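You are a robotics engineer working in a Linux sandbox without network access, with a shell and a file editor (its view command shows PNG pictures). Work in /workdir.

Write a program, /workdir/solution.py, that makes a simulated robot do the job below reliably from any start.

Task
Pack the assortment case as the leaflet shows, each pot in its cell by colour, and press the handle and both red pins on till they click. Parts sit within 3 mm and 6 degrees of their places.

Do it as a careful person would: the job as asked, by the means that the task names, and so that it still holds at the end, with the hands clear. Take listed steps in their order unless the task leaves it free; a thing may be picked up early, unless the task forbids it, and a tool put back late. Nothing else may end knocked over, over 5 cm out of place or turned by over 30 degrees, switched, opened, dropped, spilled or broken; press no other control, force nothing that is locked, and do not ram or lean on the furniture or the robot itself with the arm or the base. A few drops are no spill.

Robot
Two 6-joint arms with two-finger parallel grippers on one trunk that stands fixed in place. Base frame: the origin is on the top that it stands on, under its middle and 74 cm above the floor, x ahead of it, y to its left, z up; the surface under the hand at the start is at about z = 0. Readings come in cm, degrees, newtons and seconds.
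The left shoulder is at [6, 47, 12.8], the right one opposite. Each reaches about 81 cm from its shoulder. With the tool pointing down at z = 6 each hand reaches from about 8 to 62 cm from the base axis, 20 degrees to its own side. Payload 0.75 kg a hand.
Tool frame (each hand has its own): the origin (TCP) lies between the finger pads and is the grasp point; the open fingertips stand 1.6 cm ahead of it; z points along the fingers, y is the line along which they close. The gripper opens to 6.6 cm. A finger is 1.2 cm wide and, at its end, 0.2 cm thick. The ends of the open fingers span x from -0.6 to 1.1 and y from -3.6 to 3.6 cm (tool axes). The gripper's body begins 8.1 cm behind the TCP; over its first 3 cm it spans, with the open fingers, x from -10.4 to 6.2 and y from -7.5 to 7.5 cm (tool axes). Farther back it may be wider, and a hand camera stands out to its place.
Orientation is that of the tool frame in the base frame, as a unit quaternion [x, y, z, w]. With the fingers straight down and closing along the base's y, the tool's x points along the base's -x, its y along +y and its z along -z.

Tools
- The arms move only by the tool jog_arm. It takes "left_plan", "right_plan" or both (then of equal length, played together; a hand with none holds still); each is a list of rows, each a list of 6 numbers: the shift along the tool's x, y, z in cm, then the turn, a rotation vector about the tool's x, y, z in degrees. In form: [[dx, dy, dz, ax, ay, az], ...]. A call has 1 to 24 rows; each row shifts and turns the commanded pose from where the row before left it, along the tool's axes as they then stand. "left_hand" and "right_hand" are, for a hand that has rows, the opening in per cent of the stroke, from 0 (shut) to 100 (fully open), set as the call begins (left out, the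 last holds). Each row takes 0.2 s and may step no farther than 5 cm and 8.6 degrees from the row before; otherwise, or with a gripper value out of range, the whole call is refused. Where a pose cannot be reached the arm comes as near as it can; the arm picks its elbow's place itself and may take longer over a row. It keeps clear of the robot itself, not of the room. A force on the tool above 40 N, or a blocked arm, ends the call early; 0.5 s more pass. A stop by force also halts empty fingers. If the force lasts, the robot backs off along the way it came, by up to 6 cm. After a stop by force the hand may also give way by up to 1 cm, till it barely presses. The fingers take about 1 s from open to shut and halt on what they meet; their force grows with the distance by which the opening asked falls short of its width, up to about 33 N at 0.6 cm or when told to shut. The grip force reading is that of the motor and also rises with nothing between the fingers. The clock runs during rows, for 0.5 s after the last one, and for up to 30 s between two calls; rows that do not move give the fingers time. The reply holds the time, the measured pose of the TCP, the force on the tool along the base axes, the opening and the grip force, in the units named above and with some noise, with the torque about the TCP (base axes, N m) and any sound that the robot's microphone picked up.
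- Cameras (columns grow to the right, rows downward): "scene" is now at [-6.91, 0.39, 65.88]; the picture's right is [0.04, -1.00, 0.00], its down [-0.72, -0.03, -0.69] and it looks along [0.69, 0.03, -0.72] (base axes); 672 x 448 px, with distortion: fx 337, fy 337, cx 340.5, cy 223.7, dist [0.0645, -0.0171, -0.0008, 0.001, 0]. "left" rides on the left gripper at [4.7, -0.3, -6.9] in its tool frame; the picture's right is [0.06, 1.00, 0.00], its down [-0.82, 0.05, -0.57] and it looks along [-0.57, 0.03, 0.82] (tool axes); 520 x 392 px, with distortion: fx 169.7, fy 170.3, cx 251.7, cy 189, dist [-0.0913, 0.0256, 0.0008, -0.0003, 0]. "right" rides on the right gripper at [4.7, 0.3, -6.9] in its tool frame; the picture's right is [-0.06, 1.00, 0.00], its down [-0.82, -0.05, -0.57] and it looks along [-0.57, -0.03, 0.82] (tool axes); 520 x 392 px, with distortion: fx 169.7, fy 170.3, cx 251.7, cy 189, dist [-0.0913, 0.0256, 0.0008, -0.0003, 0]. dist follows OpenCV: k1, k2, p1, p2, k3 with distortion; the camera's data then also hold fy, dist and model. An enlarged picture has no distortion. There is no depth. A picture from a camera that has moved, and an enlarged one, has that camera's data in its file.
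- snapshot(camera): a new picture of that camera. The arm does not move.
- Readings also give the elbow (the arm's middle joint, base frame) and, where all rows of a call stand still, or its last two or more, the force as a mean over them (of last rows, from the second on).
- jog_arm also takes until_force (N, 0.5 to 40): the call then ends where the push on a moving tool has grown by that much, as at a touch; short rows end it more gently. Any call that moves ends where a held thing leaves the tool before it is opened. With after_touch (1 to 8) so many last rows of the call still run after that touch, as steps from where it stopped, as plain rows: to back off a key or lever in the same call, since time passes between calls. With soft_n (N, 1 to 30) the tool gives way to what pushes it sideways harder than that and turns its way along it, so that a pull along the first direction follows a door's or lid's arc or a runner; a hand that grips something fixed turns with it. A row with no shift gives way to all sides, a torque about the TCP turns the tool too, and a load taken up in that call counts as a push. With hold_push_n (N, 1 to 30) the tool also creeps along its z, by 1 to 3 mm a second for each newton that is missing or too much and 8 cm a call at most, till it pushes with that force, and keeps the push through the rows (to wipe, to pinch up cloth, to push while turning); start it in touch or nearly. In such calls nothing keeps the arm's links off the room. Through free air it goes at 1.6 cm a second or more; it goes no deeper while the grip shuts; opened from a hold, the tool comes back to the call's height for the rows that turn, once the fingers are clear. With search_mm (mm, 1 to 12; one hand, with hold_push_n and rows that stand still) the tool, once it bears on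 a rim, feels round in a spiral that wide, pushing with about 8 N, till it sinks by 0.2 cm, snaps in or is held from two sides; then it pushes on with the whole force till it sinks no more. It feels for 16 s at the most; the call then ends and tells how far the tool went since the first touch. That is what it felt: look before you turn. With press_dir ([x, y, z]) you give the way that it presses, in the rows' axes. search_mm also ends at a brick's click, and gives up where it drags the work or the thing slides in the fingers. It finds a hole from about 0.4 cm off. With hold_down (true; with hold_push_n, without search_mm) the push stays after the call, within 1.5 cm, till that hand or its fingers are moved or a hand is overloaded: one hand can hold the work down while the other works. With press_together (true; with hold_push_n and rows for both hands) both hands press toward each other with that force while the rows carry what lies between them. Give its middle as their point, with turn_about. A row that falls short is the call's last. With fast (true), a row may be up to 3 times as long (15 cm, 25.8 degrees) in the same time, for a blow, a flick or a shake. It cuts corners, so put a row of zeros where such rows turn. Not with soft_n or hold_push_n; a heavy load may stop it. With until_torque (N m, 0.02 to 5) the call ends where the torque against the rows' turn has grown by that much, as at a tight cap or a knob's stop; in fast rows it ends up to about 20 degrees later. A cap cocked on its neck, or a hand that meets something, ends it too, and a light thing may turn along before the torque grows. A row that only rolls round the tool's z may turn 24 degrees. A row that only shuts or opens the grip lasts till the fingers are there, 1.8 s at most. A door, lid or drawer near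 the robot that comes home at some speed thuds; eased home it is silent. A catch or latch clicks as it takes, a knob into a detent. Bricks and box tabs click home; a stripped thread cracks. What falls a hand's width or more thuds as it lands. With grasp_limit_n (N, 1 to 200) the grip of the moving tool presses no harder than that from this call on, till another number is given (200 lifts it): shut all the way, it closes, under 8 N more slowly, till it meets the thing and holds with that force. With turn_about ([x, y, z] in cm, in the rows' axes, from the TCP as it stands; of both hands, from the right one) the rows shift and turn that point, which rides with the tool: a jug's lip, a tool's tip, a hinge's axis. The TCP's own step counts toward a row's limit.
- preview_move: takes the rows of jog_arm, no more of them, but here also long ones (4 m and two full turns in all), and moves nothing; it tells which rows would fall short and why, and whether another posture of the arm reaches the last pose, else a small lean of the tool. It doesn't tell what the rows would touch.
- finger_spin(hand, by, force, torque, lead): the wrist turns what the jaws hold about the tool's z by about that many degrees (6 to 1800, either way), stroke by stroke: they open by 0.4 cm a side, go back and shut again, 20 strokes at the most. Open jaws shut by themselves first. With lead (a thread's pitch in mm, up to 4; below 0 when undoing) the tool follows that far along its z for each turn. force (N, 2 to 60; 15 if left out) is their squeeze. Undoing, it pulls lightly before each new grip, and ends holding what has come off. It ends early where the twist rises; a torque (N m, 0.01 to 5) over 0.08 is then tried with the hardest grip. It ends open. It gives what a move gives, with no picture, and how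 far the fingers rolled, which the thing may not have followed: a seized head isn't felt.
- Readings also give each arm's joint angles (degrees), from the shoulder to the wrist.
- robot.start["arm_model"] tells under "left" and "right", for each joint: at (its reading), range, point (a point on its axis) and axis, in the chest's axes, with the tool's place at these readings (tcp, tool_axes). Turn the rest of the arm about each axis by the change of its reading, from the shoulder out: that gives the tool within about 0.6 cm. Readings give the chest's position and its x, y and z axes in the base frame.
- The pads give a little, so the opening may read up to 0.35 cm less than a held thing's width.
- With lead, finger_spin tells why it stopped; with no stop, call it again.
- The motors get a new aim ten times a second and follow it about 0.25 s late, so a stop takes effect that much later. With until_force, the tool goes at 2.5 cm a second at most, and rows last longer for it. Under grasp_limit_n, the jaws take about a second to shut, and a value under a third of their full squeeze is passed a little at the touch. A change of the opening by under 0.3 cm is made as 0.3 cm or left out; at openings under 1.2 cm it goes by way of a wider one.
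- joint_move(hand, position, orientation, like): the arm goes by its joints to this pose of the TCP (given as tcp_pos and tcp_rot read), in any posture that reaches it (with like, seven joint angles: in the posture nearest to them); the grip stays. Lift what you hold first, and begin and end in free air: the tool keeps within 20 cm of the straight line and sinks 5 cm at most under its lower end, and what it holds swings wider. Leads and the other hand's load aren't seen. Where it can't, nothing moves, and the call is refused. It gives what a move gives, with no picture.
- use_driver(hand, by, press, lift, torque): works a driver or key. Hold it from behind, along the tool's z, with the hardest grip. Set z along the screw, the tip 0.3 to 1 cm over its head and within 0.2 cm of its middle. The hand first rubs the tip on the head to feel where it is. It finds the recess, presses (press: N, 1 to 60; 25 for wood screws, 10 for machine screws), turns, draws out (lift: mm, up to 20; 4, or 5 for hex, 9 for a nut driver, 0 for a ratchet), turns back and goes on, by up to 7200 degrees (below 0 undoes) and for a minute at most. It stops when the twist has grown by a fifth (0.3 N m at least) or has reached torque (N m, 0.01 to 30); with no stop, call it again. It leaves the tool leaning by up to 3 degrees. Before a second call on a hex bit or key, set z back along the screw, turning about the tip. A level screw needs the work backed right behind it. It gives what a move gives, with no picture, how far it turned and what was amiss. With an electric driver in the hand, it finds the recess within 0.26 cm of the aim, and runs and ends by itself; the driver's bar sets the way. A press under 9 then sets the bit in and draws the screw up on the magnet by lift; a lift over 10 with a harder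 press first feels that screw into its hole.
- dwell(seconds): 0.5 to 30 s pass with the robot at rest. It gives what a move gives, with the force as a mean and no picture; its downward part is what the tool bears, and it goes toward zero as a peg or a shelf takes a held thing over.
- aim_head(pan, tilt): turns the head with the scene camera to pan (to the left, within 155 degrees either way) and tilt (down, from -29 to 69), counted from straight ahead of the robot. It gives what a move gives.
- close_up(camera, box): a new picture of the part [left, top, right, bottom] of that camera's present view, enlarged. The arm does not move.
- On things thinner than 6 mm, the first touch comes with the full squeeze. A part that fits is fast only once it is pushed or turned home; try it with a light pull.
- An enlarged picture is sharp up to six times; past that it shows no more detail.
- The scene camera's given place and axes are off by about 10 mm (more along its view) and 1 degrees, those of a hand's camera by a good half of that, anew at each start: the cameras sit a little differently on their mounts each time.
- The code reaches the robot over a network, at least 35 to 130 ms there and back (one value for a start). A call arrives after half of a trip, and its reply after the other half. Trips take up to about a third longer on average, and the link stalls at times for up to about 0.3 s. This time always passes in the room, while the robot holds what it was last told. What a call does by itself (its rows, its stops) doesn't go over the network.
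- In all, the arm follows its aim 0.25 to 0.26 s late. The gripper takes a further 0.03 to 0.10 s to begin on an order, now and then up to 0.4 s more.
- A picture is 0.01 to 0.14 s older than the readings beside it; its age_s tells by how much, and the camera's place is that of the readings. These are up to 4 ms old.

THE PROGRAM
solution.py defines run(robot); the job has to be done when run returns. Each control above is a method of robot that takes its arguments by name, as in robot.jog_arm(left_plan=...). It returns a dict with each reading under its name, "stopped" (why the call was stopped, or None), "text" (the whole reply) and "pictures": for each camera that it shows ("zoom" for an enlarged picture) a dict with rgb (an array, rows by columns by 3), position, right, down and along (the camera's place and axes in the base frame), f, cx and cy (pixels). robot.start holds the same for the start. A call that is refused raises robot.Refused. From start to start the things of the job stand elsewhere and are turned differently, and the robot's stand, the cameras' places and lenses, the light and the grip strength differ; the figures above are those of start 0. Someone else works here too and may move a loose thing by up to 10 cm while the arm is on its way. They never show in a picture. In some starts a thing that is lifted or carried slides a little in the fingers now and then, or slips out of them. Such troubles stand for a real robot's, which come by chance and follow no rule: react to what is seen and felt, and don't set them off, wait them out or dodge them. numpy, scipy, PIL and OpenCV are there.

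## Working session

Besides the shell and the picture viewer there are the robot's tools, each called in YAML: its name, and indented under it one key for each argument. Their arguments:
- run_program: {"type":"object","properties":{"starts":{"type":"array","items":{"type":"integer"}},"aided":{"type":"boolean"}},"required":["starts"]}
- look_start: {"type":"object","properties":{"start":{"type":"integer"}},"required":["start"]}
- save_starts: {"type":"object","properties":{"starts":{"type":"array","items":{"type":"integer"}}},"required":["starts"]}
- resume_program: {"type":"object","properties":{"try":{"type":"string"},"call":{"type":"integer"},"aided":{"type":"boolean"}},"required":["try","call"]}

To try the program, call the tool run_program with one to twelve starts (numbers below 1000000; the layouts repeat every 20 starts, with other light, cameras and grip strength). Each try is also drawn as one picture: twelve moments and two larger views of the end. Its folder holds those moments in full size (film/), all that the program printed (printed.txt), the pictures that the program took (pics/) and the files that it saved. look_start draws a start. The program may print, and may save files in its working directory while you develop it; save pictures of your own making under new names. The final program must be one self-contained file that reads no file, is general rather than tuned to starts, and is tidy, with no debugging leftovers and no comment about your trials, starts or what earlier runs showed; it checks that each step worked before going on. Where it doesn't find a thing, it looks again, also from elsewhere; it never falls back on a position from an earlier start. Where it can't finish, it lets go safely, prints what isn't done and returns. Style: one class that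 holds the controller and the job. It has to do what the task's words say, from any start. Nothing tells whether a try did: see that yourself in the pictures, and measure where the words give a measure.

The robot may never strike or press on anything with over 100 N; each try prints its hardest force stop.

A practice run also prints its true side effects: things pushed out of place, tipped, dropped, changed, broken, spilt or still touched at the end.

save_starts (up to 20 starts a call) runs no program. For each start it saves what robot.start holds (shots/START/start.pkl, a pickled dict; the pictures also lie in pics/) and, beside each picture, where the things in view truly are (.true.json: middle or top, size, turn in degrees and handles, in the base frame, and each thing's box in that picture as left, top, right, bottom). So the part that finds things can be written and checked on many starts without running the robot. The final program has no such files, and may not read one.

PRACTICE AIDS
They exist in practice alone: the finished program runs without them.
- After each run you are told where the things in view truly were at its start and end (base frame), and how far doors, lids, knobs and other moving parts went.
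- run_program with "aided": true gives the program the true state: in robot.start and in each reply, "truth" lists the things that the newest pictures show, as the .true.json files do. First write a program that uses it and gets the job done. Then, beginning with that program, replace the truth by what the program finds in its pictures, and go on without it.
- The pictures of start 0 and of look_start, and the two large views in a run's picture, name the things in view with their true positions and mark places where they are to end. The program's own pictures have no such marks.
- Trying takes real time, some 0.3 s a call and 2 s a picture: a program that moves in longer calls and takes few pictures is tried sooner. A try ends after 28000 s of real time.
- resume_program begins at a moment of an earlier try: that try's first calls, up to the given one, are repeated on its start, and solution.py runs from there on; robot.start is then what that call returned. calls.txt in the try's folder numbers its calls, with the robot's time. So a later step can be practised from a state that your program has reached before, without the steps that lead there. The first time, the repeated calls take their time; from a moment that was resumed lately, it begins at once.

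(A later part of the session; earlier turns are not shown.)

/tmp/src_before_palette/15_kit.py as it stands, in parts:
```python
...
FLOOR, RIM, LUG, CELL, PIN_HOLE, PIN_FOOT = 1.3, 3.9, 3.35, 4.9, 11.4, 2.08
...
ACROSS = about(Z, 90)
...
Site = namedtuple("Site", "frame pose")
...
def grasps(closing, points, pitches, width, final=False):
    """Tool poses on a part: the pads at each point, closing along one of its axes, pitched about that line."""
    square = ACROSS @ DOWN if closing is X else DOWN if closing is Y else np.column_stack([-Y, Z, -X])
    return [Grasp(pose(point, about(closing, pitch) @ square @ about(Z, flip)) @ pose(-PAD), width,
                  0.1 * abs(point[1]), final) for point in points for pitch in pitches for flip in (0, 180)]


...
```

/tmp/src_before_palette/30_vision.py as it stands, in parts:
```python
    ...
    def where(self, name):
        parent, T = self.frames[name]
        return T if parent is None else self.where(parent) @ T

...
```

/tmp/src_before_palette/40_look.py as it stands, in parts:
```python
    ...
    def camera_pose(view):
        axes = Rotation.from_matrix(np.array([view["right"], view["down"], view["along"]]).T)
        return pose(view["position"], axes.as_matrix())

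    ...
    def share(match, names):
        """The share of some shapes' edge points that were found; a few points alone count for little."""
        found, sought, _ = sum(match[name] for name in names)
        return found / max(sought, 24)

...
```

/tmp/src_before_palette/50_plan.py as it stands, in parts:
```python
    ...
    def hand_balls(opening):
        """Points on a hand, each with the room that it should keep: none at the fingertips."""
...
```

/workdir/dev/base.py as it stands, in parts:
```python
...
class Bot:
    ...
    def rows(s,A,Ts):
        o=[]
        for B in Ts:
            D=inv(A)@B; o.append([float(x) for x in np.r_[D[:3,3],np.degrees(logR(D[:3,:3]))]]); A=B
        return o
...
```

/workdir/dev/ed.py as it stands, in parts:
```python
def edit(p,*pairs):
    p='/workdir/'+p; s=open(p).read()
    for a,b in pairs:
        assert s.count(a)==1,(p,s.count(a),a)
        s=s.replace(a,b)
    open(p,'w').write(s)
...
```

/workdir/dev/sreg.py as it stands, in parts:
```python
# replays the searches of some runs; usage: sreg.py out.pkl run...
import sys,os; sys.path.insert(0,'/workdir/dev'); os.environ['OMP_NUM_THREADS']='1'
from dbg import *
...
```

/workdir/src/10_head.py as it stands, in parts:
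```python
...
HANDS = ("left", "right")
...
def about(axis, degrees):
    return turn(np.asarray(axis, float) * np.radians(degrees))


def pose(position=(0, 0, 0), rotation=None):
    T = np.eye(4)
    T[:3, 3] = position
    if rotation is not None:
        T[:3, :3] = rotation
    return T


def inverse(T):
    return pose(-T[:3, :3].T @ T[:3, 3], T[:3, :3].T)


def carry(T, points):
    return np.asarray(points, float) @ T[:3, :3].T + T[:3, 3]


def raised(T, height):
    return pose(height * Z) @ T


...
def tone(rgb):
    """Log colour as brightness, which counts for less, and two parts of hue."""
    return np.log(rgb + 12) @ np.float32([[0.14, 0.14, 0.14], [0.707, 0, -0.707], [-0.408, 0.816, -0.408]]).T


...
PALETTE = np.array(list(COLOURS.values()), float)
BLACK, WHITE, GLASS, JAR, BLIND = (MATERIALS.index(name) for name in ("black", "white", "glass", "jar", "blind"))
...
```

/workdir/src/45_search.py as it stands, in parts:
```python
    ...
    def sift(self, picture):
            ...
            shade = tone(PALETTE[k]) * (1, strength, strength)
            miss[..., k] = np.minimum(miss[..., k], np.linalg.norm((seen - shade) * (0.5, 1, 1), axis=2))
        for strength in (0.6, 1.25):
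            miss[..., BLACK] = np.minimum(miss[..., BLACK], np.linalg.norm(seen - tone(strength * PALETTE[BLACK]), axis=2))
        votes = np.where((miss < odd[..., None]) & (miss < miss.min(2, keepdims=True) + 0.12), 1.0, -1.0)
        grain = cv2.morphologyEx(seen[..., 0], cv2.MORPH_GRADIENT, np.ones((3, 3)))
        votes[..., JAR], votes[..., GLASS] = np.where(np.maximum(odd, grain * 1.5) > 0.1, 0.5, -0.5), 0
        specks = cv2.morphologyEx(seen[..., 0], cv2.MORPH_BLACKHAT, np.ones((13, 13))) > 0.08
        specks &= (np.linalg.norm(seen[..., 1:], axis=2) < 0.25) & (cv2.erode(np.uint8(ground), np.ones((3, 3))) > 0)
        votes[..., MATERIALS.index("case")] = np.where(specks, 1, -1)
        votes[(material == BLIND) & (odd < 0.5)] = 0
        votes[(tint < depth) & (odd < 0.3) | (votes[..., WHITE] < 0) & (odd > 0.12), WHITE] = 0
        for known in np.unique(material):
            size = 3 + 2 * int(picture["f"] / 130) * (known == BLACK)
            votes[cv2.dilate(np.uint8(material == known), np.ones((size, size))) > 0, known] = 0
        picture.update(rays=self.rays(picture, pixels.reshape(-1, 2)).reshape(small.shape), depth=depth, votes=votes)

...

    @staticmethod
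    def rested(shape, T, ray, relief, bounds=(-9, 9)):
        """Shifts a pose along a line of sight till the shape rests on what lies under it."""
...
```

```bash
cd /workdir && sed -n 1600,1981p solution.py
```

```text
        self.loosen(name, 0.5, 8)

    def set_aside(self, name):
        """Moves a part to the free table with any grasp; if none gets at it, a part that hems it in."""
        far = {part: np.linalg.norm(self.middle(part) - self.middle(name)) for part in self.parts
               if part == name or self.parts[part].endswith(("pot", "pin"))}
        for part in sorted((part for part in far if far[part] < self.shapes[name]["radius"] + 4), key=far.get):
            options = [(cost, hand, hold, T) for hand in HANDS
                       for hold, T, cost in zip(KINDS[self.parts[part]].grasps, *self.pick_costs(hand, part))]
            cost, hand, hold, T = min(options, key=lambda option: option[0])
            if np.isfinite(cost) and not any(self.held.values()):
                self.take(hand, part, hold, T)
                break
        for hand in HANDS:
            if self.held[hand]:
                self.lay_down(hand)

    def fetch(self, name, site):
        """Gets a part into a hand that can fit it at a site.  Returns the hand, and the site turned to suit it."""
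        for _ in range(8):
            route = self.route(name, site)
            if not np.isfinite(route.cost):
                self.set_aside(name)
                break
            elif self.held[route.hand] != name:
                self.take(route.hand, name, route.grasp, route.pick)
            elif route.meeting:
                self.hand_over(route.hand, name, *route.meeting)
            elif route.final:
                return route.hand, route.site
            else:
                self.stand(route.hand, route.site, 3)
        self.lose(name, "offers no grasp that serves")

    # ------------------------------------------------------------------ fitting parts

    def aim(self, hand, site, height=0.0):
        """The tool pose that has the held part at a height above a site."""
        return raised(self.where(site.frame) @ site.pose, height) @ inverse(self.frames[self.held[hand]][1])

    def misfit(self, name, site):
        """How far a part's foot is across from a site and above it, and by how many degrees it leans."""
        D = inverse(self.where(site.frame) @ site.pose) @ self.where(name)
        return np.hypot(D[0, 3], D[1, 3]), D[2, 3], np.degrees(np.arccos(np.clip(D[2, 2], -1, 1)))

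    def sits(self, name, site):
        """Whether a part is down at a site and level.  Only pots have room to stand off their places."""
        across, height, lean = self.misfit(name, site)
        rise = abs(self.where(name)[2, 1]) * self.shapes[name]["half"][1]
        level = rise < 0.4 and (lean < 4.5 or "divider" in name)
        return across < (0.2 if "pot" in name else 0.4) and height < 0.25 and level

    def verify(self, hand, name, site):
        if not self.find_again(hand, name):
            self.lose(name)
        if site.frame == "case" and not self.sits(name, site):
            self.seated.pop(name, None)
            raise Trouble(f"the {name} sits askew")

    def arrive(self, hand, site, height, also=()):
        """Carries the held part to a height above a site."""
        self.travel(hand, self.aim(hand, site, height))
        self.watch(hand, also)

    def line_up(self, hand, site, height, tolerance=0.07, also=()):
        """Holds the part at a height right above a site, as the pictures show it."""
        name = self.held[hand]
        reach = self.shapes[name]["half"][1] * (KINDS[self.parts[name]].turns == 2)
        self.glide(hand, self.aim(hand, site, height), 0.7)
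        for _ in range(3):
            before = self.aim(hand, site, height)
            self.watch(hand, also)
            feet = carry(self.frames[name][1], np.outer(SIDES, reach * Y))
            self.settle(hand, self.aim(hand, site, height), feet, tolerance)
            if apart(before, self.aim(hand, site, height))[0] < 0.25:
                break

    def sink(self, hand, site, height):
        """Lowers the held part to a height above a site, on a way where nothing should hold it up."""
        name = self.held[hand]
        self.glide(hand, self.aim(hand, site, height), 0.3, free=False)
        if self.misfit(name, site)[1] > height + 0.5:
            raise Trouble(f"the {name} does not go in")

    def lower(self, hand, site, most=8, enough=0.04):
        """Lowers the held part till it is down or bears some newtons.  Returns how high it still is."""
        name = self.held[hand]
        T = raised(self.where(hand), -self.misfit(name, site)[1])
        self.glide(hand, raised(T, enough - 0.14), 0.3, free=False)
        for newtons in range(2, most + 1, 3):
            if self.misfit(name, site)[1] < enough:
                break
            self.bear_down(hand, self.joints_for(hand, T), newtons)
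        self.relax(hand)
        return self.misfit(name, site)[1]

    def stand(self, hand, site, height):
        """Stands the held part on a site, coming down from a height."""
        name, tolerance = self.held[hand], 0.07 if site.frame == "case" else 0.3
        self.arrive(hand, site, height)
        self.line_up(hand, site, 0.9, 2 * tolerance)
        self.glide(hand, self.aim(hand, site, 0.25), 0.3, free=False)
        self.settle(hand, self.aim(hand, site, 0.25), [self.frames[name][1][:3, 3]], tolerance)
        if self.misfit(name, site)[1] > 0.6:
            raise Trouble(f"the {name} does not go down")
        self.release(hand, site.frame)
        self.place(name, pose(np.r_[self.frames[name][1][:2, 3], site.pose[2, 3]], site.pose[:3, :3]), site.frame)
        self.doubt[name] = self.leeway(name, (0.25, 0.25, 0.02), (0.2, 0.2, 3))
        self.verify(hand, name, site)

    def fit_pot(self, hand, site):
        self.stand(hand, site, 5.8)

    def fit_divider(self, hand, site):
        """Puts the far end of a divider into its slot first, and slides it to the wall before levelling it."""
        name = self.held[hand]
        half, depth = self.shapes[name]["half"][1], RIM - FLOOR
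        way = -np.sign(carry(inverse(self.frames[name][1]), PAD)[1])

        def slanted(drop, slide):
            return Site(site.frame, site.pose @ pose(way * slide * Y, about(X, -way * np.degrees(drop / half))))

        self.arrive(hand, slanted(0.45, -0.2), depth + 2.5)
        self.line_up(hand, slanted(0.45, -0.2), depth + 0.45 + 0.45)
        for drop, slide, height in ((0.45, -0.2, depth - 0.25), (0.45, 0.3, depth - 0.25), (0.3, 0.2, depth - 1), (0, 0, 1)):
            self.sink(hand, slanted(drop, slide), height)
        if self.lower(hand, site) > 0.3:
            raise Trouble(f"the {name} does not go down")
        self.release(hand, site.frame)
        self.inspect(hand, name, site)

    def inspect(self, hand, name, site):
        """Looks at a part from its side, to see that it sits at its site."""
        self.place(name, site.pose, site.frame)
        self.doubt[name] = self.leeway(name, 0.15, 1.2)
        self.travel(hand, self.viewpoint(hand, self.where(name) @ pose(self.shapes[name]["middle"])), FULL_OPENING)
        self.verify(hand, name, site)

    def push(self, hand, most):
        """Pushes down harder and harder, till there is a click or the fingers slide."""
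        q = self.joints_for(hand, raised(self.where(hand), -0.1))
        for newtons in range(8, most + 1, 3):
            height = self.where(hand)[2, 3]
            if self.clicked or not self.bear_down(hand, q, newtons) or self.where(hand)[2, 3] < height - 0.35:
                break
        self.relax(hand)

    def tamp(self, hand, name):
        """Presses a part home with the shut fingertips on its top."""
        self.release(hand, "case")
        if not self.find_again(hand, name):
            self.lose(name)
        top = 2 * self.shapes[name]["middle"][2] * Z
        holds = [hold._replace(pose=hold.pose @ pose(-0.7 * Z)) for hold in grasps(X, [top], (0, 10, 20, 30), 0)]
        poses, costs = self.site_costs(hand, name, self.where(name), holds, 0)
        aim = inverse(self.where(name)) @ poses[costs.argmin()]
        self.travel(hand, raised(self.where(name) @ aim, 1.5), 0)
        self.look(hand, [name], True)
        self.settle(hand, raised(self.where(name) @ aim, 0.8), [PAD + 0.7 * Z], 0.1)
        self.glide(hand, raised(self.where(name) @ aim, -0.1), 0.3, free=False)
        self.push(hand, 32)
        self.glide(hand, raised(self.where(hand), 4), 0.7, free=False)
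        self.loosen(name, 0.2, 3)

    def press_home(self, hand, site):
        """Presses the held part onto a site till it clicks; by its top if it slides in the fingers."""
        name, self.clicked = self.held[hand], False
        self.lower(hand, site, 5)
        if not self.clicked:
            self.push(hand, 23)
        if not self.clicked:
            self.watch(hand)
            across, height, lean = self.misfit(name, site)
            if across > 0.25 or height > 0.7 or lean > 6:
                raise Trouble(f"the {name} does not go on")
            self.tamp(hand, name)
        if not self.clicked:
            raise Trouble(f"the {name} does not click")

    def fit_handle(self, hand, site):
        name, lid = self.held[hand], site.frame
        self.arrive(hand, site, 3.5, [lid])
        if not self.find_again(hand, lid):
            self.lose(lid)
        self.line_up(hand, site, 1.3, also=[lid])
        self.press_home(hand, site)
        whole = self.add_part("lid with handle", self.where(lid), spread(0.15, 1.5))
        self.kit.subtract(["handle", "lid"])
        self.kit["lid with handle"] += 1
        for part in (name, lid):
            self.drop_part(part)
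        if self.held[hand]:
            self.held[hand], self.grasp[hand] = whole, self.grasp[hand]._replace(pose=raised(self.grasp[hand].pose, 3.6))
            self.place(whole, self.as_taken[hand][0] @ pose(-3.6 * Z), hand)
            self.as_taken[hand] = self.frames[whole][1], self.leeway(whole, 0.15, 1.5, self.where(hand) @ pose(PAD))

    def fit_lid(self, hand, site):
        name = self.held[hand]
        if self.where(name)[2, 3] < 2:
            self.glide(hand, raised(self.where(hand), 2.5), 0.5, free=False)
            self.watch(hand)
        self.arrive(hand, site, 4.2)
        self.line_up(hand, site, RIM - LUG + 0.5)
        if self.lower(hand, site) > 0.25:
            raise Trouble("the lid does not go down")
        self.release(hand, site.frame)
        self.inspect(hand, name, site)

    def fit_pin(self, hand, site):
        """Comes down a little outside the hole, so that the pin's collar clears the edge of the lid."""
        name, outside = self.held[hand], Site(site.frame, pose(0.6 * np.sign(site.pose[1, 3]) * Y) @ site.pose)
        self.arrive(hand, outside, 5)
        self.line_up(hand, outside, 2.3, 0.2)
        self.line_up(hand, site, 2.3)
        self.sink(hand, site, 1)
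        self.press_home(hand, site)
        if self.held[hand]:
            self.release(hand, site.frame)
        self.verify(hand, name, site)

    # ------------------------------------------------------------------ the job

    def survey(self):
        """Finds the kit and returns the leaflet's colours, with the head turned another way if need be."""
        for hand in HANDS:
            self.park(hand)
        for pan, tilt in ((0, 55), (0, 48), (12, 52), (-12, 52)):
            self.note(self.ask("aim_head", pan=pan, tilt=tilt))
            try:
                self.find_kit()
                self.sharpen_scene_camera()
                return self.read_leaflet()
            except Trouble as trouble:
                self.report(trouble)
        raise Trouble("the kit and its leaflet cannot be made out")

    def calibrate(self, hand):
        """Learns the errors of an arm and its camera from several views of the kit."""
        s = np.sign(self.shoulder[hand][1])
        self.travel(hand, pose((0, s * 14, 20), about(Z, -s * 45) @ DOWN))
        self.find_camera_mount(hand)
        self.grip(hand, FULL_OPENING)
        self.look(hand)
        for point, yaw, tilt in (((4, s * 24, 14), 40, 0), ((2, s * 12, 14), -100, 20), ((0, s * 18, 16), 0, -25)):
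            T = pose(point, about(Z, s * yaw) @ about(Y, tilt) @ DOWN)
            if np.isfinite(self.strain(self.joints_for(hand, T), -LAST_RESERVE)):
                self.travel(hand, T)
                self.look(hand)
        self.park(hand)

    def get_ready(self):
        """Finds the kit and its parts, and calibrates the arms.  Returns the leaflet's steps."""
        colours = self.survey()
        self.kit = Counter(["long divider", "pin", "pin", "handle", "lid"] + 3 * ["short divider"])
        self.kit.update(f"{colour} pot" for colour in colours)
        self.search()
        for hand in HANDS:
            self.persist(3, self.calibrate, hand)
        return self.steps(colours)

    def steps(self, colours):
        """The leaflet's steps, in their order."""
        steps = [Step("the long divider", "long divider", Site("case", pose(FLOOR * Z)), self.fit_divider)]
        steps += [Step(f"short divider {k + 1}", "short divider", Site("case", pose((0, y, FLOOR), ACROSS)), self.fit_divider)
                  for k, y in enumerate((-CELL, 0, CELL))]
        steps += [Step(f"the {colour} pot in cell {k + 1}", f"{colour} pot", Site("case", T), self.fit_pot)
                  for k, (colour, T) in enumerate(zip(colours, CELLS))]
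        steps += [Step("the handle", "handle", Site("case", pose(3.6 * Z)), self.fit_handle),
                  Step("the lid", "lid with handle", Site("case", pose(LUG * Z)), self.fit_lid)]
        return steps + [Step(f"the {hand} pin", "pin", Site("case", pose((0, s * PIN_HOLE, PIN_FOOT))), self.fit_pin)
                        for hand, s in zip(HANDS, (1, -1))]

    def undone(self, steps):
        done = [step.title for step in self.seated.values()]
        return [step for step in steps if step.title not in done]

    def choose(self, kind, site):
        """A part of a kind that is not yet fitted: one in a hand, else the one nearest to the site."""
        if self.missing() and not any(self.held.values()) or kind not in self.parts.values():
            self.search(kind)
        names = [name for name in self.parts if self.parts[name] == kind and name not in self.seated]
        if not names:
            raise Trouble(f"no {kind} can be found")
        point = (self.where(site.frame) @ site.pose)[:3, 3]
        name = min(names, key=lambda name: np.linalg.norm(self.middle(name) - point) * (name not in self.held.values()))
        self.make_sure(name)
        return name

    def strays(self):
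        """The parts that lie in or on the case without being fitted."""
        return [name for name in self.parts if name not in self.seated and name not in self.held.values()
                and "lid" not in name and (np.abs(self.middle(name)[:2]) < (6, 12)).all()]

    def review(self):
        """Looks over the case to make sure that its pots, or else its lid and pins, are still in their places."""
        names = [name for name in self.seated if name in self.parts and "divider" not in name]
        names = [name for name in names if "pot" not in name] or names
        hand = self.hover(np.array([0, 0, 8]), 24)
        for name in names:
            self.loosen(name, 0.08, 0.8)
        seen = self.look(hand, ["case", *names], True)
        for name in names:
            if not (seen[name] and self.sits(name, self.seated[name].site)):
                self.inspect(hand, name, self.seated[name].site)

    def install(self, step):
        """Fits one part at its site."""
        if step.kind in ("handle", "lid with handle") and not any(self.held.values()):
            self.review()
        site = Site(self.choose("lid", step.site), step.site.pose) if step.kind == "handle" else step.site
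        name = self.choose(step.kind, site)
        for stray in set(self.strays()) - {name} if step.kind != "pin" else ():
            self.make_sure(stray)
            self.set_aside(stray)
            raise Trouble(f"the {stray} was in the way")
        step.fit(*self.fetch(name, site))
        self.seated[name] = step

    def advance(self, steps):
        """Takes the first step that is not done.  Returns True when all are, and a last look confirms it."""
        for step in self.undone(steps)[:1]:
            return self.install(step)
        self.review()
        return True

    def recover(self):
        """Gets the hands up and away from the work after something went wrong."""
        for hand in HANDS:
            self.setbacks[hand].append(self.where(hand))
            self.in_step[hand] = False
            if self.where(hand)[2, 3] < 13:
                self.relax(hand)
                self.glide(hand, backed(self.where(hand), 3.5), 0.6, free=False)
        if self.kit:
            self.check_kit()
        for hand in sorted(HANDS, key=lambda hand: bool(self.held[hand])):
            if self.held[hand]:
                self.show(hand)
            else:
                self.park(hand)

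    def report(self, trouble):
        print(f"Trying again: {trouble}.")

    def persist(self, tries, action, *arguments):
        """Carries out an action, and again from a safe place as long as it goes wrong, up to some tries."""
        for attempt in range(1, tries + 1):
            try:
                if attempt > 1:
                    self.recover()
                return action(*arguments)
            except (Trouble, self.robot.Refused, np.linalg.LinAlgError) as trouble:
                if attempt == tries:
                    raise Trouble(trouble) from None
                self.report(trouble)

    def stand_clear(self):
        """Lays down whatever a hand still holds, and folds both arms back."""
        for hand in sorted(HANDS, key=lambda hand: bool(self.held[hand])):
            if self.held[hand]:
                self.lay_down(hand)
            self.park(hand)

    def pack(self):
        """Does the whole job, or as much of it as can be done in order."""
        steps = []
        try:
            steps = self.get_ready()
            if not any(self.persist(12, self.advance, steps) for _ in range(2 * len(steps))):
                raise Trouble("parts keep coming out of their places")
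            print("The case is packed, closed and pinned.")
        except Trouble as trouble:
            undone = ", ".join(step.title for step in self.undone(steps)) or "the last check"
            print(f"Stopping: {trouble}.  Not done: {undone if steps else 'the whole job'}.")
        try:
            self.persist(3, self.stand_clear)
        except Trouble as trouble:
            print(f"The arms are not folded back: {trouble}.")


def run(robot):
    Packer(robot).pack()
```

```bash
cd /workdir && cat dev/ed.py && grep -n "steady" -r src dev/*.py | grep -v packer.py; awk 'length>120 {print FILENAME":"FNR": "$0}' src/*.py; cat dev/d1.py; cat dev/hooks.py
```

```text
def edit(p,*pairs):
    p='/workdir/'+p; s=open(p).read()
    for a,b in pairs:
        assert s.count(a)==1,(p,s.count(a),a)
        s=s.replace(a,b)
    open(p,'w').write(s)
def cut(p,a,b,new):
    p='/workdir/'+p; s=open(p).read(); i=s.index(a); j=s.index(b,i) if b else len(s); open(p,'w').write(s[:i]+new+s[j:])
src/40_look.py:82:            self.steady[hand] = self.share(match, fixed) > 0.4
src/40_look.py:83:            if self.steady[hand]:
src/20_arm.py:28:        self.in_step, self.steady = dict.fromkeys(HANDS, False), dict.fromkeys(HANDS, False)
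src/10_head.py:155: STAND = [("block", box((-10.3, 10.3), (-4.3, 4.3), (0, 1), "")[1] @ about(Z, yaw), "black", 0.0) for yaw in range(0, 180, 45)]
src/15_kit.py:28:              ("block", np.array([(x + z / 2, y, z) for x in (20, 22) for y in (-95, -47.5) for z in (0, 27)]), "blind", 0.0)]
src/15_kit.py:95:     holds += grasps(X, [(0, -0.3, 3.1), (0, -0.3, 4.2)], (90, 105, 120), 1.2) + grasps(X, [(0, -0.3, 0.6)], (90, 115), 0.6)
src/20_arm.py:31:         self.mount = {hand: inverse(self.where(hand)) @ self.camera_pose(robot.start["pictures"][hand]) for hand in HANDS}
src/30_vision.py:139:         return carry(T, rows[:, :3]), rows[:, 3:6] @ T[:3, :3].T, rows[:, 6], rows[:, 7].astype(int), rows[:, 8], rows[:, 9]
src/30_vision.py:262:                 result[name] = np.array([(total[best, own & firm] > 0.2).sum(), (own & firm).sum(), scores[best, own].sum()])
src/45_search.py:13:         _, score, _, (j, i) = cv2.minMaxLoc(cv2.matchTemplate(np.float32(features), np.float32(drawing), cv2.TM_CCOEFF_NORMED))
src/45_search.py:26:         """Notes on a coarse grid of a picture: depth, and for each material whether it shows where the model has none."""
src/45_search.py:38:         odd = np.where(material == BLIND, np.linalg.norm(seen[..., 1:], axis=2), np.linalg.norm(seen - expected, axis=2))
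src/45_search.py:44:             miss[..., BLACK] = np.minimum(miss[..., BLACK], np.linalg.norm(seen - tone(strength * PALETTE[BLACK]), axis=2))
src/45_search.py:167:         votes = np.array([sum(max(self.support(picture, shape, T, stride)[0], 0) for picture in pictures) for T in guesses])
src/45_search.py:204:         hand = min(HANDS, key=lambda hand: 99 * bool(self.held[hand]) + abs(self.where(f"{hand} stand")[1, 3] - point[1]))
src/50_plan.py:72:                 extra[fit] = np.where(room > -0.2, 2 * np.maximum(0.8 - room, 0) ** 2 + 20 * np.maximum(-room, 0), np.inf)
src/50_plan.py:194:         for points, radius in (((tool + wrist) / 2, 11), (wrist, 6), ((3 * wrist + elbow) / 4, 6), ((wrist + elbow) / 2, 6)):
src/60_hands.py:139:         points = np.vstack([carry(inside, self.shapes[name]["edges"][::4, :3]), self.hand_balls(self.opening[hand])[:, :3]])
src/60_hands.py:142:             T[:3, 3] = np.r_[(spot - carry(T @ inside, self.shapes[name]["middle"]))[:2], 0.25 - carry(T, points)[:, 2].min()]
src/60_hands.py:273:         for drop, slide, height in ((0.45, -0.2, depth - 0.25), (0.45, 0.3, depth - 0.25), (0.3, 0.2, depth - 1), (0, 0, 1)):
src/60_hands.py:341:             self.held[hand], self.grasp[hand] = whole, self.grasp[hand]._replace(pose=raised(self.grasp[hand].pose, 3.6))
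src/70_job.py:45:         steps += [Step(f"short divider {k + 1}", "short divider", Site("case", pose((0, y, FLOOR), ACROSS)), self.fit_divider)
_send=Dev.send; _hold=Dev.hold
RNG=np.random.default_rng(0)
def hold(s,hand,name,aim):
    _hold(s,hand,name,aim); s.since=0
def send(s,hand,commands,**o):
    name=s.held[hand]
    if name and len(commands)>6:
        s.since=getattr(s,'since',0)+1
        k=s.parts[name]
        if DROPS.get(k) and s.since>=DROPS[k][0] and not s.where(hand)[2,3]<0:
            when=DROPS[k].pop(0); n=max(1,int(len(commands)*(RNG.uniform(.6,.9) if when==1 else RNG.uniform(.3,.95))))
            _send(s,hand,commands[:n],**o); log(s.robot.n,'#### DROP',name,'at',s.where(hand)[:3,3])
            s.grip(hand,s.opening[hand]+1.2); s.grip(hand,0); s.grip(hand,0)
            return _send(s,hand,commands[n-1:n],**o)
    return _send(s,hand,commands,**o)
_fit=Dev.fit_handle
def fit_handle(s,*a):
    _fit(s,*a); s.since=0
Dev.send=send; Dev.hold=hold; Dev.fit_handle=fit_handle
def trial(p):
    global RNG,DROPS
    seed=int(p.robot.start['pictures']['scene']['rgb'].astype(np.int64).sum()); RNG=np.random.default_rng(seed)
    w=lambda: int(RNG.choice([1,2]))
    f=p.steps
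    if seed%3:
        DROPS={'long divider':[w()],'short divider':[w(),w()]}; p.steps=lambda c: f(c)[:4]
    else:
        DROPS={'handle':[w()],'lid with handle':[w()],'pin':[w(),w()]}; p.steps=lambda c: f(c)[12:]
    print(DROPS); log(DROPS); p.pack()
MOST=14


# ---- development only
import pickle, time, traceback, copy, sys, os
np.set_printoptions(suppress=True,precision=2,linewidth=200)
LOG=open('log.txt','w')
def log(*a): print(*a,file=LOG,flush=True)
class Stop(Exception): pass
class Spy:
    def __init__(s,r):
        s.r=r; s.start=r.start; s.Refused=r.Refused; s.truth=r.start.get('truth') or []; s.n=0; s.calls=[]; s.t=0
    def __getattr__(s,k):
        def f(**a):
            s.n+=1
            try: x=getattr(s.r,k)(**a)
            except s.r.Refused as e: log(s.n,'REFUSED',k,e); raise
            if x.get('truth'): s.truth=x['truth']
            s.t=x.get('t') or s.t
            s.calls.append((s.n,k,a,{q:(v if q!='pictures' else {c:{m:w for m,w in p.items() if m!='rgb'} for c,p in v.items()}) for q,v in x.items()}))
            extra=[l for l in x.get('text','').split('\n') if l and not l.startswith(('left','right','t:','chest','head pan','stops so far'))]
            if k in('snapshot','close_up'): extra=[l for l in extra if 'heard' in l]
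            if x.get('stopped') or extra: log('  ',s.n,k,'stopped',x.get('stopped'),extra)
            return x
        return f
TRUE={'long divider':'long divider','short divider':'short divider','handle':'black case handle','lid':'clear case lid','lid with handle':'clear case lid','pin':'red locking pin',**{c+' pot':c+'-lidded pot' for c in CAPS}}
class Dev(Packer):
    def __init__(s,robot):
        s.states=[]; s.O=None; s.pics=[]; s.troubles=0
        super().__init__(Spy(robot))
        t=[x for x in s.robot.truth if x['name']=='long divider']
        if t: s.O=np.array(t[0]['centre'])-[15.8,25.5,2.3]
    def state(s):
        d={k:v for k,v in s.__dict__.items() if k not in('robot','states','shapes','reply','pics','troubles','pictures','steps')}
        d['grasp']={h:tuple(g) for h,g in s.grasp.items()}; d['seated']={n:(x.title,x.kind,tuple(x.site),None) for n,x in s.seated.items()}
        return copy.deepcopy(d)
    def err(s,name):
        if s.O is None: return ''
        c=s.middle(name) if 'with' not in name else carry(s.where(name),2.25*Z); t=[x for x in s.robot.truth if x['name']==TRUE.get(s.parts.get(name),'assortment case')+'']
        if not t: return 'no truth'
        x=min(t,key=lambda x:np.linalg.norm(np.array(x['centre'])-s.O-c)); T=s.where(name)
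        return f"est-true {c-(np.array(x['centre'])-s.O)} true {np.array(x['centre'])-s.O} yaw {x['yaw']}/{np.degrees(np.arctan2(T[1,1],T[0,1])):.1f} tilt {x['tilt']}/{np.degrees(np.arccos(min(T[2,2],1))):.1f}"
    def picture(s,*a,**k):
        p=super().picture(*a,**k); p['n']=s.robot.n; s.pics=s.pics[-3:]+[p]; return p
    def draw(s,pic,names,tag):
        im=pic['rgb'].astype(np.uint8); pr=s.probes(pic,[n for n in names if n in s.shapes])
        if len(pr['solid']):
            o,w=s.edge_hits(pic,pr,np.full(len(pr['solid']),4.)); ok=((np.abs(o)<1.5)&(w>0.25)).any(1)
            for p,g in zip(pr['pixels'].round().astype(int),ok): im[p[1],p[0]]=(0,255,0) if g else (255,0,255)
        cv2.putText(im,f"{pic['n']} {tag}",(4,14),0,.5,(255,255,0),1); os.makedirs('o',exist_ok=True); cv2.imwrite(f"o/{pic['n']:04d}.jpg",im[:,:,::-1],[1,92])
    def fit(s,*a,**k):
        r=super().fit(*a,**k); s.match=r[1]; return r
    def look(s,hand,parts=(),scene=False,**k):
        s.states.append((s.robot.n,(hand,parts,scene),s.state())); T=s.where(hand); t=time.process_time()
        seen=super().look(hand,parts,scene,**k); m=s.match; marks=[n for n in m if n not in parts]
        log(s.robot.n,'look',hand,'at',s.where(hand)[:3,3],'corr %.2f %.2f'%apart(T,s.where(hand)),'marks',np.round(sum(m[n] for n in marks)),'cpu %.1f'%(time.process_time()-t))
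        for n in parts: log('     ',n,np.round(m.get(n,0)),{True:'',False:'UNSEEN',None:'HIDDEN'}[seen[n]],s.err(n))
        for p in s.pictures: s.draw(p,[n for n in m if n!=p.get('skip')],' '.join(parts))
        return seen
    def reconsider(s,name,poses,doubt):
        sc=[]; f=s.fit; T=s.where(name)
        def g(*a):
            r=f(*a); sc.append((round(r[1][name][2]),)+tuple(np.round(apart(T,s.where(name)),2))); return r
        s.fit=g; r=super().reconsider(name,poses,doubt); del s.fit
        log('      recon',sc[0][0],' '.join('%d(%.2f,%.0f)'%x for x in sc[1:]),'MOVED '+s.err(name) if r else ''); return r
    def settle(s,hand,T,P,*a):
        n=s.robot.n; E=lambda:(carry(s.where(hand),P)-carry(T,P)).mean(0); e=E(); super().settle(hand,T,P,*a); log(s.robot.n,'settle',s.robot.n-n,'from',e,'to',E(),'%.2f'%apart(s.where(hand),T)[1])
    def bear_down(s,hand,q,n):
        T=s.where(hand); r=super().bear_down(hand,q,n); log(s.robot.n,'bear',n,'moved',s.where(hand)[:3,3]-T[:3,3],'F',s.reply[hand+'_force'],'w',s.opening[hand],'CLICK'*s.clicked); return r
    def route(s,name,site):
        t=time.process_time(); s.states.append((s.robot.n,('route',name,tuple(site)),s.state())); r=super().route(name,site)
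        if not np.isfinite(r.cost): log('NO ROUTE',name); return r
        log('ROUTE',name,'%.2f'%r.cost,r.hand,carry(r.grasp.pose,PAD),r.grasp.pose[:3,2],'meet' if r.meeting else 'final' if r.final else 'spare','cpu %.1f'%(time.process_time()-t))
        if r.meeting: log('   meet at',r.meeting[0][:3,3],'giver z',(r.meeting[0]@r.grasp.pose)[:3,2],'taker z',(r.meeting[0]@r.meeting[1].pose)[:3,2],carry(r.meeting[1].pose,PAD),r.meeting[1].pose[:3,2])
        return r
    def misfit(s,name,site):
        r=super().misfit(name,site)
        if name not in s.held.values(): log('   misfit',name,np.array(r))
        return r
    def lower(s,hand,site,*a):
        r=super().lower(hand,site,*a); log(s.robot.n,'lowered to',np.array(s.misfit(s.held[hand],site))); return r
    def gather(s,pics):
        old=set(s.parts); s.states.append((s.robot.n,'gather',s.state())); t=time.process_time(); super().gather(pics)
        log(s.robot.n,'gather: missing',s.missing(),'cpu %.1f'%(time.process_time()-t))
        for n in s.parts:
            if n not in old and np.linalg.norm(s.doubt[n][:3])>.3: log('     new',n,s.err(n))
    def spot_loose(s,kind,pics,*a):
        if len(pics)>1: s.states.append((s.robot.n,('spot',kind,[p['n'] for p in pics],a),s.state()))
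        t=time.process_time(); T=super().spot_loose(kind,pics,*a)
        if len(pics)>1:
            if T is None: log(s.robot.n,'two views:',kind,'NOT FOUND')
            else:
                n=s.add_part(kind,T,spread(1,1)); log(s.robot.n,'two views:',kind,s.err(n),'cpu %.1f'%(time.process_time()-t))
                for p in pics: s.draw(p,[n],kind)
                s.drop_part(n)
        return T
    def review(s):
        log(s.robot.n,'===== review'); super().review()
    def lay_down(s,hand):
        log(s.robot.n,'lay_down',s.held[hand]); super().lay_down(hand)
    def report(s,t):
        log(s.robot.n,'!!!! TROUBLE',t); print(s.robot.n,t); s.troubles+=1
        if s.troubles>MOST: raise Stop()
    def install(s,step):
        log('=====',step.title,'call',s.robot.n,'t',s.robot.t); super().install(step)
    def glide(s,hand,T,*a,**k):
        r=super().glide(hand,T,*a,**k); log(s.robot.n,'glide',hand,'err',s.where(hand)[:3,3]-T[:3,3],'%.2f'%apart(s.where(hand),T)[1],'F',s.reply[hand+'_force'],'w',s.opening[hand]); return r
    def travel(s,hand,T,*a,**k):
        r=super().travel(hand,T,*a,**k); log(s.robot.n,'travel',hand,T[:3,3],'err',s.where(hand)[:3,3]-T[:3,3],'q',np.degrees(s.q[hand]).round()); return r
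    def grip(s,hand,o):
        super().grip(hand,o); log(s.robot.n,'grip',hand,round(o,2),'->',s.opening[hand],s.reply[hand+'_gripper_force'])
    def save(s):
        s.states.append((s.robot.n,None,s.state()))
        pickle.dump(dict(states=s.states,calls=s.robot.calls,start={k:v for k,v in s.robot.start.items()}),open('dev.pkl','wb'))
def run(robot):
    p=Dev(robot); t=time.time()
    try: trial(p)
    except Stop: pass
    except Exception: log(traceback.format_exc()); print(traceback.format_exc()[-600:])
    log('END calls',p.robot.n,'sim t',p.robot.t,'real',round(time.time()-t),'cpu',round(time.process_time())); p.save()
_show=Dev.show
def show(s,hand):
    log(s.robot.n,'SHOW',s.held[hand]); _show(s,hand)
Dev.show=show
```

```bash
cd /workdir && cat > /tmp/tidy.py <<'EOF'
import sys; sys.path.insert(0,'/workdir/dev')
from ed import edit
edit('src/40_look.py',("""            self.steady[hand] = self.share(match, fixed) > 0.4
            if self.steady[hand]:
""","""            if self.share(match, fixed) > 0.4:
"""))
edit('src/20_arm.py',("self.in_step, self.steady = dict.fromkeys(HANDS, False), dict.fromkeys(HANDS, False)","self.in_step = dict.fromkeys(HANDS, False)"),
("""        self.mount = {hand: inverse(self.where(hand)) @ self.camera_pose(robot.start["pictures"][hand]) for hand in HANDS}
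""","""        self.mount = {hand: inverse(self.where(hand)) @ self.camera_pose(robot.start["pictures"][hand])
                      for hand in HANDS}
"""))
edit('src/10_head.py',("""@ about(Z, yaw), "black", 0.0) for yaw in range(0, 180, 45)]""","""@ about(Z, yaw), "black", 0.0)
         for yaw in range(0, 180, 45)]"""))
edit('src/15_kit.py',("""for z in (0, 27)]), "blind", 0.0)]""","""for z in (0, 27)]),
              "blind", 0.0)]"""),
("""(90, 105, 120), 1.2) + grasps(X, [(0, -0.3, 0.6)], (90, 115), 0.6)""","""(90, 105, 120), 1.2)
    holds += grasps(X, [(0, -0.3, 0.6)], (90, 115), 0.6)"""))
edit('src/30_vision.py',("""        return carry(T, rows[:, :3]), rows[:, 3:6] @ T[:3, :3].T, rows[:, 6], rows[:, 7].astype(int), rows[:, 8], rows[:, 9]
""","""        points, along = carry(T, rows[:, :3]), rows[:, 3:6] @ T[:3, :3].T
        return points, along, rows[:, 6], rows[:, 7].astype(int), rows[:, 8], rows[:, 9]
"""),
("""                result[name] = np.array([(total[best, own & firm] > 0.2).sum(), (own & firm).sum(), scores[best, own].sum()])
""","""                matched = total[best, own & firm] > 0.2
                result[name] = np.array([matched.sum(), len(matched), scores[best, own].sum()])
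"""))
edit('src/45_search.py',("""        _, score, _, (j, i) = cv2.minMaxLoc(cv2.matchTemplate(np.float32(features), np.float32(drawing), cv2.TM_CCOEFF_NORMED))
""","""        scores = cv2.matchTemplate(np.float32(features), np.float32(drawing), cv2.TM_CCOEFF_NORMED)
        _, score, _, (j, i) = cv2.minMaxLoc(scores)
"""),
("""Notes on a coarse grid of a picture: depth, and for each material whether it shows where the model has none.""","""Notes on a coarse grid of a picture: depth, and which materials show where the model has none."""),
("""        odd = np.where(material == BLIND, np.linalg.norm(seen[..., 1:], axis=2), np.linalg.norm(seen - expected, axis=2))
""","""        chroma = np.linalg.norm(seen[..., 1:], axis=2)
        odd = np.where(material == BLIND, chroma, np.linalg.norm(seen - expected, axis=2))
"""),
("specks &= (np.linalg.norm(seen[..., 1:], axis=2) < 0.25)","specks &= (chroma < 0.25)"),
("""            miss[..., BLACK] = np.minimum(miss[..., BLACK], np.linalg.norm(seen - tone(strength * PALETTE[BLACK]), axis=2))
""","""            shade = tone(strength * PALETTE[BLACK])
            miss[..., BLACK] = np.minimum(miss[..., BLACK], np.linalg.norm(seen - shade, axis=2))
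"""),
("""for picture in pictures) for T in guesses])""","""for picture in pictures)
                          for T in guesses])"""),
("""        hand = min(HANDS, key=lambda hand: 99 * bool(self.held[hand]) + abs(self.where(f"{hand} stand")[1, 3] - point[1]))
""","""        hand = min(HANDS, key=lambda one: (bool(self.held[one]), abs(self.where(f"{one} stand")[1, 3] - point[1])))
"""))
edit('src/50_plan.py',("""                extra[fit] = np.where(room > -0.2, 2 * np.maximum(0.8 - room, 0) ** 2 + 20 * np.maximum(-room, 0), np.inf)
""","""                squeeze = 2 * np.maximum(0.8 - room, 0) ** 2 + 20 * np.maximum(-room, 0)
                extra[fit] = np.where(room > -0.2, squeeze, np.inf)
"""),
("""        for points, radius in (((tool + wrist) / 2, 11), (wrist, 6), ((3 * wrist + elbow) / 4, 6), ((wrist + elbow) / 2, 6)):
""","""        bulk = ((tool + wrist) / 2, 11), (wrist, 6), ((3 * wrist + elbow) / 4, 6), ((wrist + elbow) / 2, 6)
        for points, radius in bulk:
"""))
edit('src/60_hands.py',("""        points = np.vstack([carry(inside, self.shapes[name]["edges"][::4, :3]), self.hand_balls(self.opening[hand])[:, :3]])
""","""        shape = self.shapes[name]
        points = np.vstack([carry(inside, shape["edges"][::4, :3]), self.hand_balls(self.opening[hand])[:, :3]])
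"""),
("""carry(T @ inside, self.shapes[name]["middle"])""","""carry(T @ inside, shape["middle"])"""),
("""        for drop, slide, height in ((0.45, -0.2, depth - 0.25), (0.45, 0.3, depth - 0.25), (0.3, 0.2, depth - 1), (0, 0, 1)):
""","""        stages = (0.45, -0.2, depth - 0.25), (0.45, 0.3, depth - 0.25), (0.3, 0.2, depth - 1), (0, 0, 1)
        for drop, slide, height in stages:
"""),
("""            self.held[hand], self.grasp[hand] = whole, self.grasp[hand]._replace(pose=raised(self.grasp[hand].pose, 3.6))
""","""            self.held[hand] = whole
            self.grasp[hand] = self.grasp[hand]._replace(pose=raised(self.grasp[hand].pose, 3.6))
"""))
edit('src/70_job.py',("""Site("case", pose((0, y, FLOOR), ACROSS)), self.fit_divider)
                  for k, y in""","""Site("case", pose((0, y, FLOOR), ACROSS)),
                       self.fit_divider) for k, y in"""),
("""    def report(self, trouble):""","""    @staticmethod
    def report(trouble):"""))
EOF
python3 /tmp/tidy.py && ./build.sh final && awk 'length>120' solution.py | wc -l; diff /tmp/final_019.py solution.py | head -150; python3 -m pyflakes solution.py 2>&1 | head; ls runs | tail -30
```

```text
1996 solution.py
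0
155c155,156
< STAND = [("block", box((-10.3, 10.3), (-4.3, 4.3), (0, 1), "")[1] @ about(Z, yaw), "black", 0.0) for yaw in range(0, 180, 45)]
---
> STAND = [("block", box((-10.3, 10.3), (-4.3, 4.3), (0, 1), "")[1] @ about(Z, yaw), "black", 0.0)
>          for yaw in range(0, 180, 45)]
184c185,186
<              ("block", np.array([(x + z / 2, y, z) for x in (20, 22) for y in (-95, -47.5) for z in (0, 27)]), "blind", 0.0)]
---
>              ("block", np.array([(x + z / 2, y, z) for x in (20, 22) for y in (-95, -47.5) for z in (0, 27)]),
>               "blind", 0.0)]
251c253,254
<     holds += grasps(X, [(0, -0.3, 3.1), (0, -0.3, 4.2)], (90, 105, 120), 1.2) + grasps(X, [(0, -0.3, 0.6)], (90, 115), 0.6)
---
>     holds += grasps(X, [(0, -0.3, 3.1), (0, -0.3, 4.2)], (90, 105, 120), 1.2)
>     holds += grasps(X, [(0, -0.3, 0.6)], (90, 115), 0.6)
290c293
<         self.in_step, self.steady = dict.fromkeys(HANDS, False), dict.fromkeys(HANDS, False)
---
>         self.in_step = dict.fromkeys(HANDS, False)
293c296,297
<         self.mount = {hand: inverse(self.where(hand)) @ self.camera_pose(robot.start["pictures"][hand]) for hand in HANDS}
---
>         self.mount = {hand: inverse(self.where(hand)) @ self.camera_pose(robot.start["pictures"][hand])
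>                       for hand in HANDS}
658c662,663
<         return carry(T, rows[:, :3]), rows[:, 3:6] @ T[:3, :3].T, rows[:, 6], rows[:, 7].astype(int), rows[:, 8], rows[:, 9]
---
>         points, along = carry(T, rows[:, :3]), rows[:, 3:6] @ T[:3, :3].T
>         return points, along, rows[:, 6], rows[:, 7].astype(int), rows[:, 8], rows[:, 9]
781c786,787
<                 result[name] = np.array([(total[best, own & firm] > 0.2).sum(), (own & firm).sum(), scores[best, own].sum()])
---
>                 matched = total[best, own & firm] > 0.2
>                 result[name] = np.array([matched.sum(), len(matched), scores[best, own].sum()])
866,867c872
<             self.steady[hand] = self.share(match, fixed) > 0.4
<             if self.steady[hand]:
---
>             if self.share(match, fixed) > 0.4:
983c988,989
<         _, score, _, (j, i) = cv2.minMaxLoc(cv2.matchTemplate(np.float32(features), np.float32(drawing), cv2.TM_CCOEFF_NORMED))
---
>         scores = cv2.matchTemplate(np.float32(features), np.float32(drawing), cv2.TM_CCOEFF_NORMED)
>         _, score, _, (j, i) = cv2.minMaxLoc(scores)
996c1002
<         """Notes on a coarse grid of a picture: depth, and for each material whether it shows where the model has none."""
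---
>         """Notes on a coarse grid of a picture: depth, and which materials show where the model has none."""
1008c1014,1015
<         odd = np.where(material == BLIND, np.linalg.norm(seen[..., 1:], axis=2), np.linalg.norm(seen - expected, axis=2))
---
>         chroma = np.linalg.norm(seen[..., 1:], axis=2)
>         odd = np.where(material == BLIND, chroma, np.linalg.norm(seen - expected, axis=2))
1014c1021,1022
<             miss[..., BLACK] = np.minimum(miss[..., BLACK], np.linalg.norm(seen - tone(strength * PALETTE[BLACK]), axis=2))
---
>             shade = tone(strength * PALETTE[BLACK])
>             miss[..., BLACK] = np.minimum(miss[..., BLACK], np.linalg.norm(seen - shade, axis=2))
1019c1027
<         specks &= (np.linalg.norm(seen[..., 1:], axis=2) < 0.25) & (cv2.erode(np.uint8(ground), np.ones((3, 3))) > 0)
---
>         specks &= (chroma < 0.25) & (cv2.erode(np.uint8(ground), np.ones((3, 3))) > 0)
1137c1145,1146
<         votes = np.array([sum(max(self.support(picture, shape, T, stride)[0], 0) for picture in pictures) for T in guesses])
---
>         votes = np.array([sum(max(self.support(picture, shape, T, stride)[0], 0) for picture in pictures)
>                           for T in guesses])
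1174c1183
<         hand = min(HANDS, key=lambda hand: 99 * bool(self.held[hand]) + abs(self.where(f"{hand} stand")[1, 3] - point[1]))
---
>         hand = min(HANDS, key=lambda one: (bool(self.held[one]), abs(self.where(f"{one} stand")[1, 3] - point[1])))
1278c1287,1288
<                 extra[fit] = np.where(room > -0.2, 2 * np.maximum(0.8 - room, 0) ** 2 + 20 * np.maximum(-room, 0), np.inf)
---
>                 squeeze = 2 * np.maximum(0.8 - room, 0) ** 2 + 20 * np.maximum(-room, 0)
>                 extra[fit] = np.where(room > -0.2, squeeze, np.inf)
1400c1410,1411
<         for points, radius in (((tool + wrist) / 2, 11), (wrist, 6), ((3 * wrist + elbow) / 4, 6), ((wrist + elbow) / 2, 6)):
---
>         bulk = ((tool + wrist) / 2, 11), (wrist, 6), ((3 * wrist + elbow) / 4, 6), ((wrist + elbow) / 2, 6)
>         for points, radius in bulk:
1590c1601,1602
<         points = np.vstack([carry(inside, self.shapes[name]["edges"][::4, :3]), self.hand_balls(self.opening[hand])[:, :3]])
---
>         shape = self.shapes[name]
>         points = np.vstack([carry(inside, shape["edges"][::4, :3]), self.hand_balls(self.opening[hand])[:, :3]])
1593c1605
<             T[:3, 3] = np.r_[(spot - carry(T @ inside, self.shapes[name]["middle"]))[:2], 0.25 - carry(T, points)[:, 2].min()]
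---
>             T[:3, 3] = np.r_[(spot - carry(T @ inside, shape["middle"]))[:2], 0.25 - carry(T, points)[:, 2].min()]
1724c1736,1737
<         for drop, slide, height in ((0.45, -0.2, depth - 0.25), (0.45, 0.3, depth - 0.25), (0.3, 0.2, depth - 1), (0, 0, 1)):
---
>         stages = (0.45, -0.2, depth - 0.25), (0.45, 0.3, depth - 0.25), (0.3, 0.2, depth - 1), (0, 0, 1)
>         for drop, slide, height in stages:
1792c1805,1806
<             self.held[hand], self.grasp[hand] = whole, self.grasp[hand]._replace(pose=raised(self.grasp[hand].pose, 3.6))
---
>             self.held[hand] = whole
>             self.grasp[hand] = self.grasp[hand]._replace(pose=raised(self.grasp[hand].pose, 3.6))
1863,1864c1877,1878
<         steps += [Step(f"short divider {k + 1}", "short divider", Site("case", pose((0, y, FLOOR), ACROSS)), self.fit_divider)
<                   for k, y in enumerate((-CELL, 0, CELL))]
---
>         steps += [Step(f"short divider {k + 1}", "short divider", Site("case", pose((0, y, FLOOR), ACROSS)),
>                        self.fit_divider) for k, y in enumerate((-CELL, 0, CELL))]
1941c1955,1956
<     def report(self, trouble):
---
>     @staticmethod
>     def report(trouble):
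python3.13: No module named pyflakes
015_start116
015_start117
015_start118
015_start119
015_start15
016_start9
017_start121
017_start122
017_start123
017_start124
017_start127
017_start129
017_start132
017_start135
018_start140
018_start141
018_start143
018_start145
018_start148
018_start150
019_start200
019_start201
019_start202
019_start203
019_start204
019_start205
019_start206
019_start207
019_start208
019_start209
```

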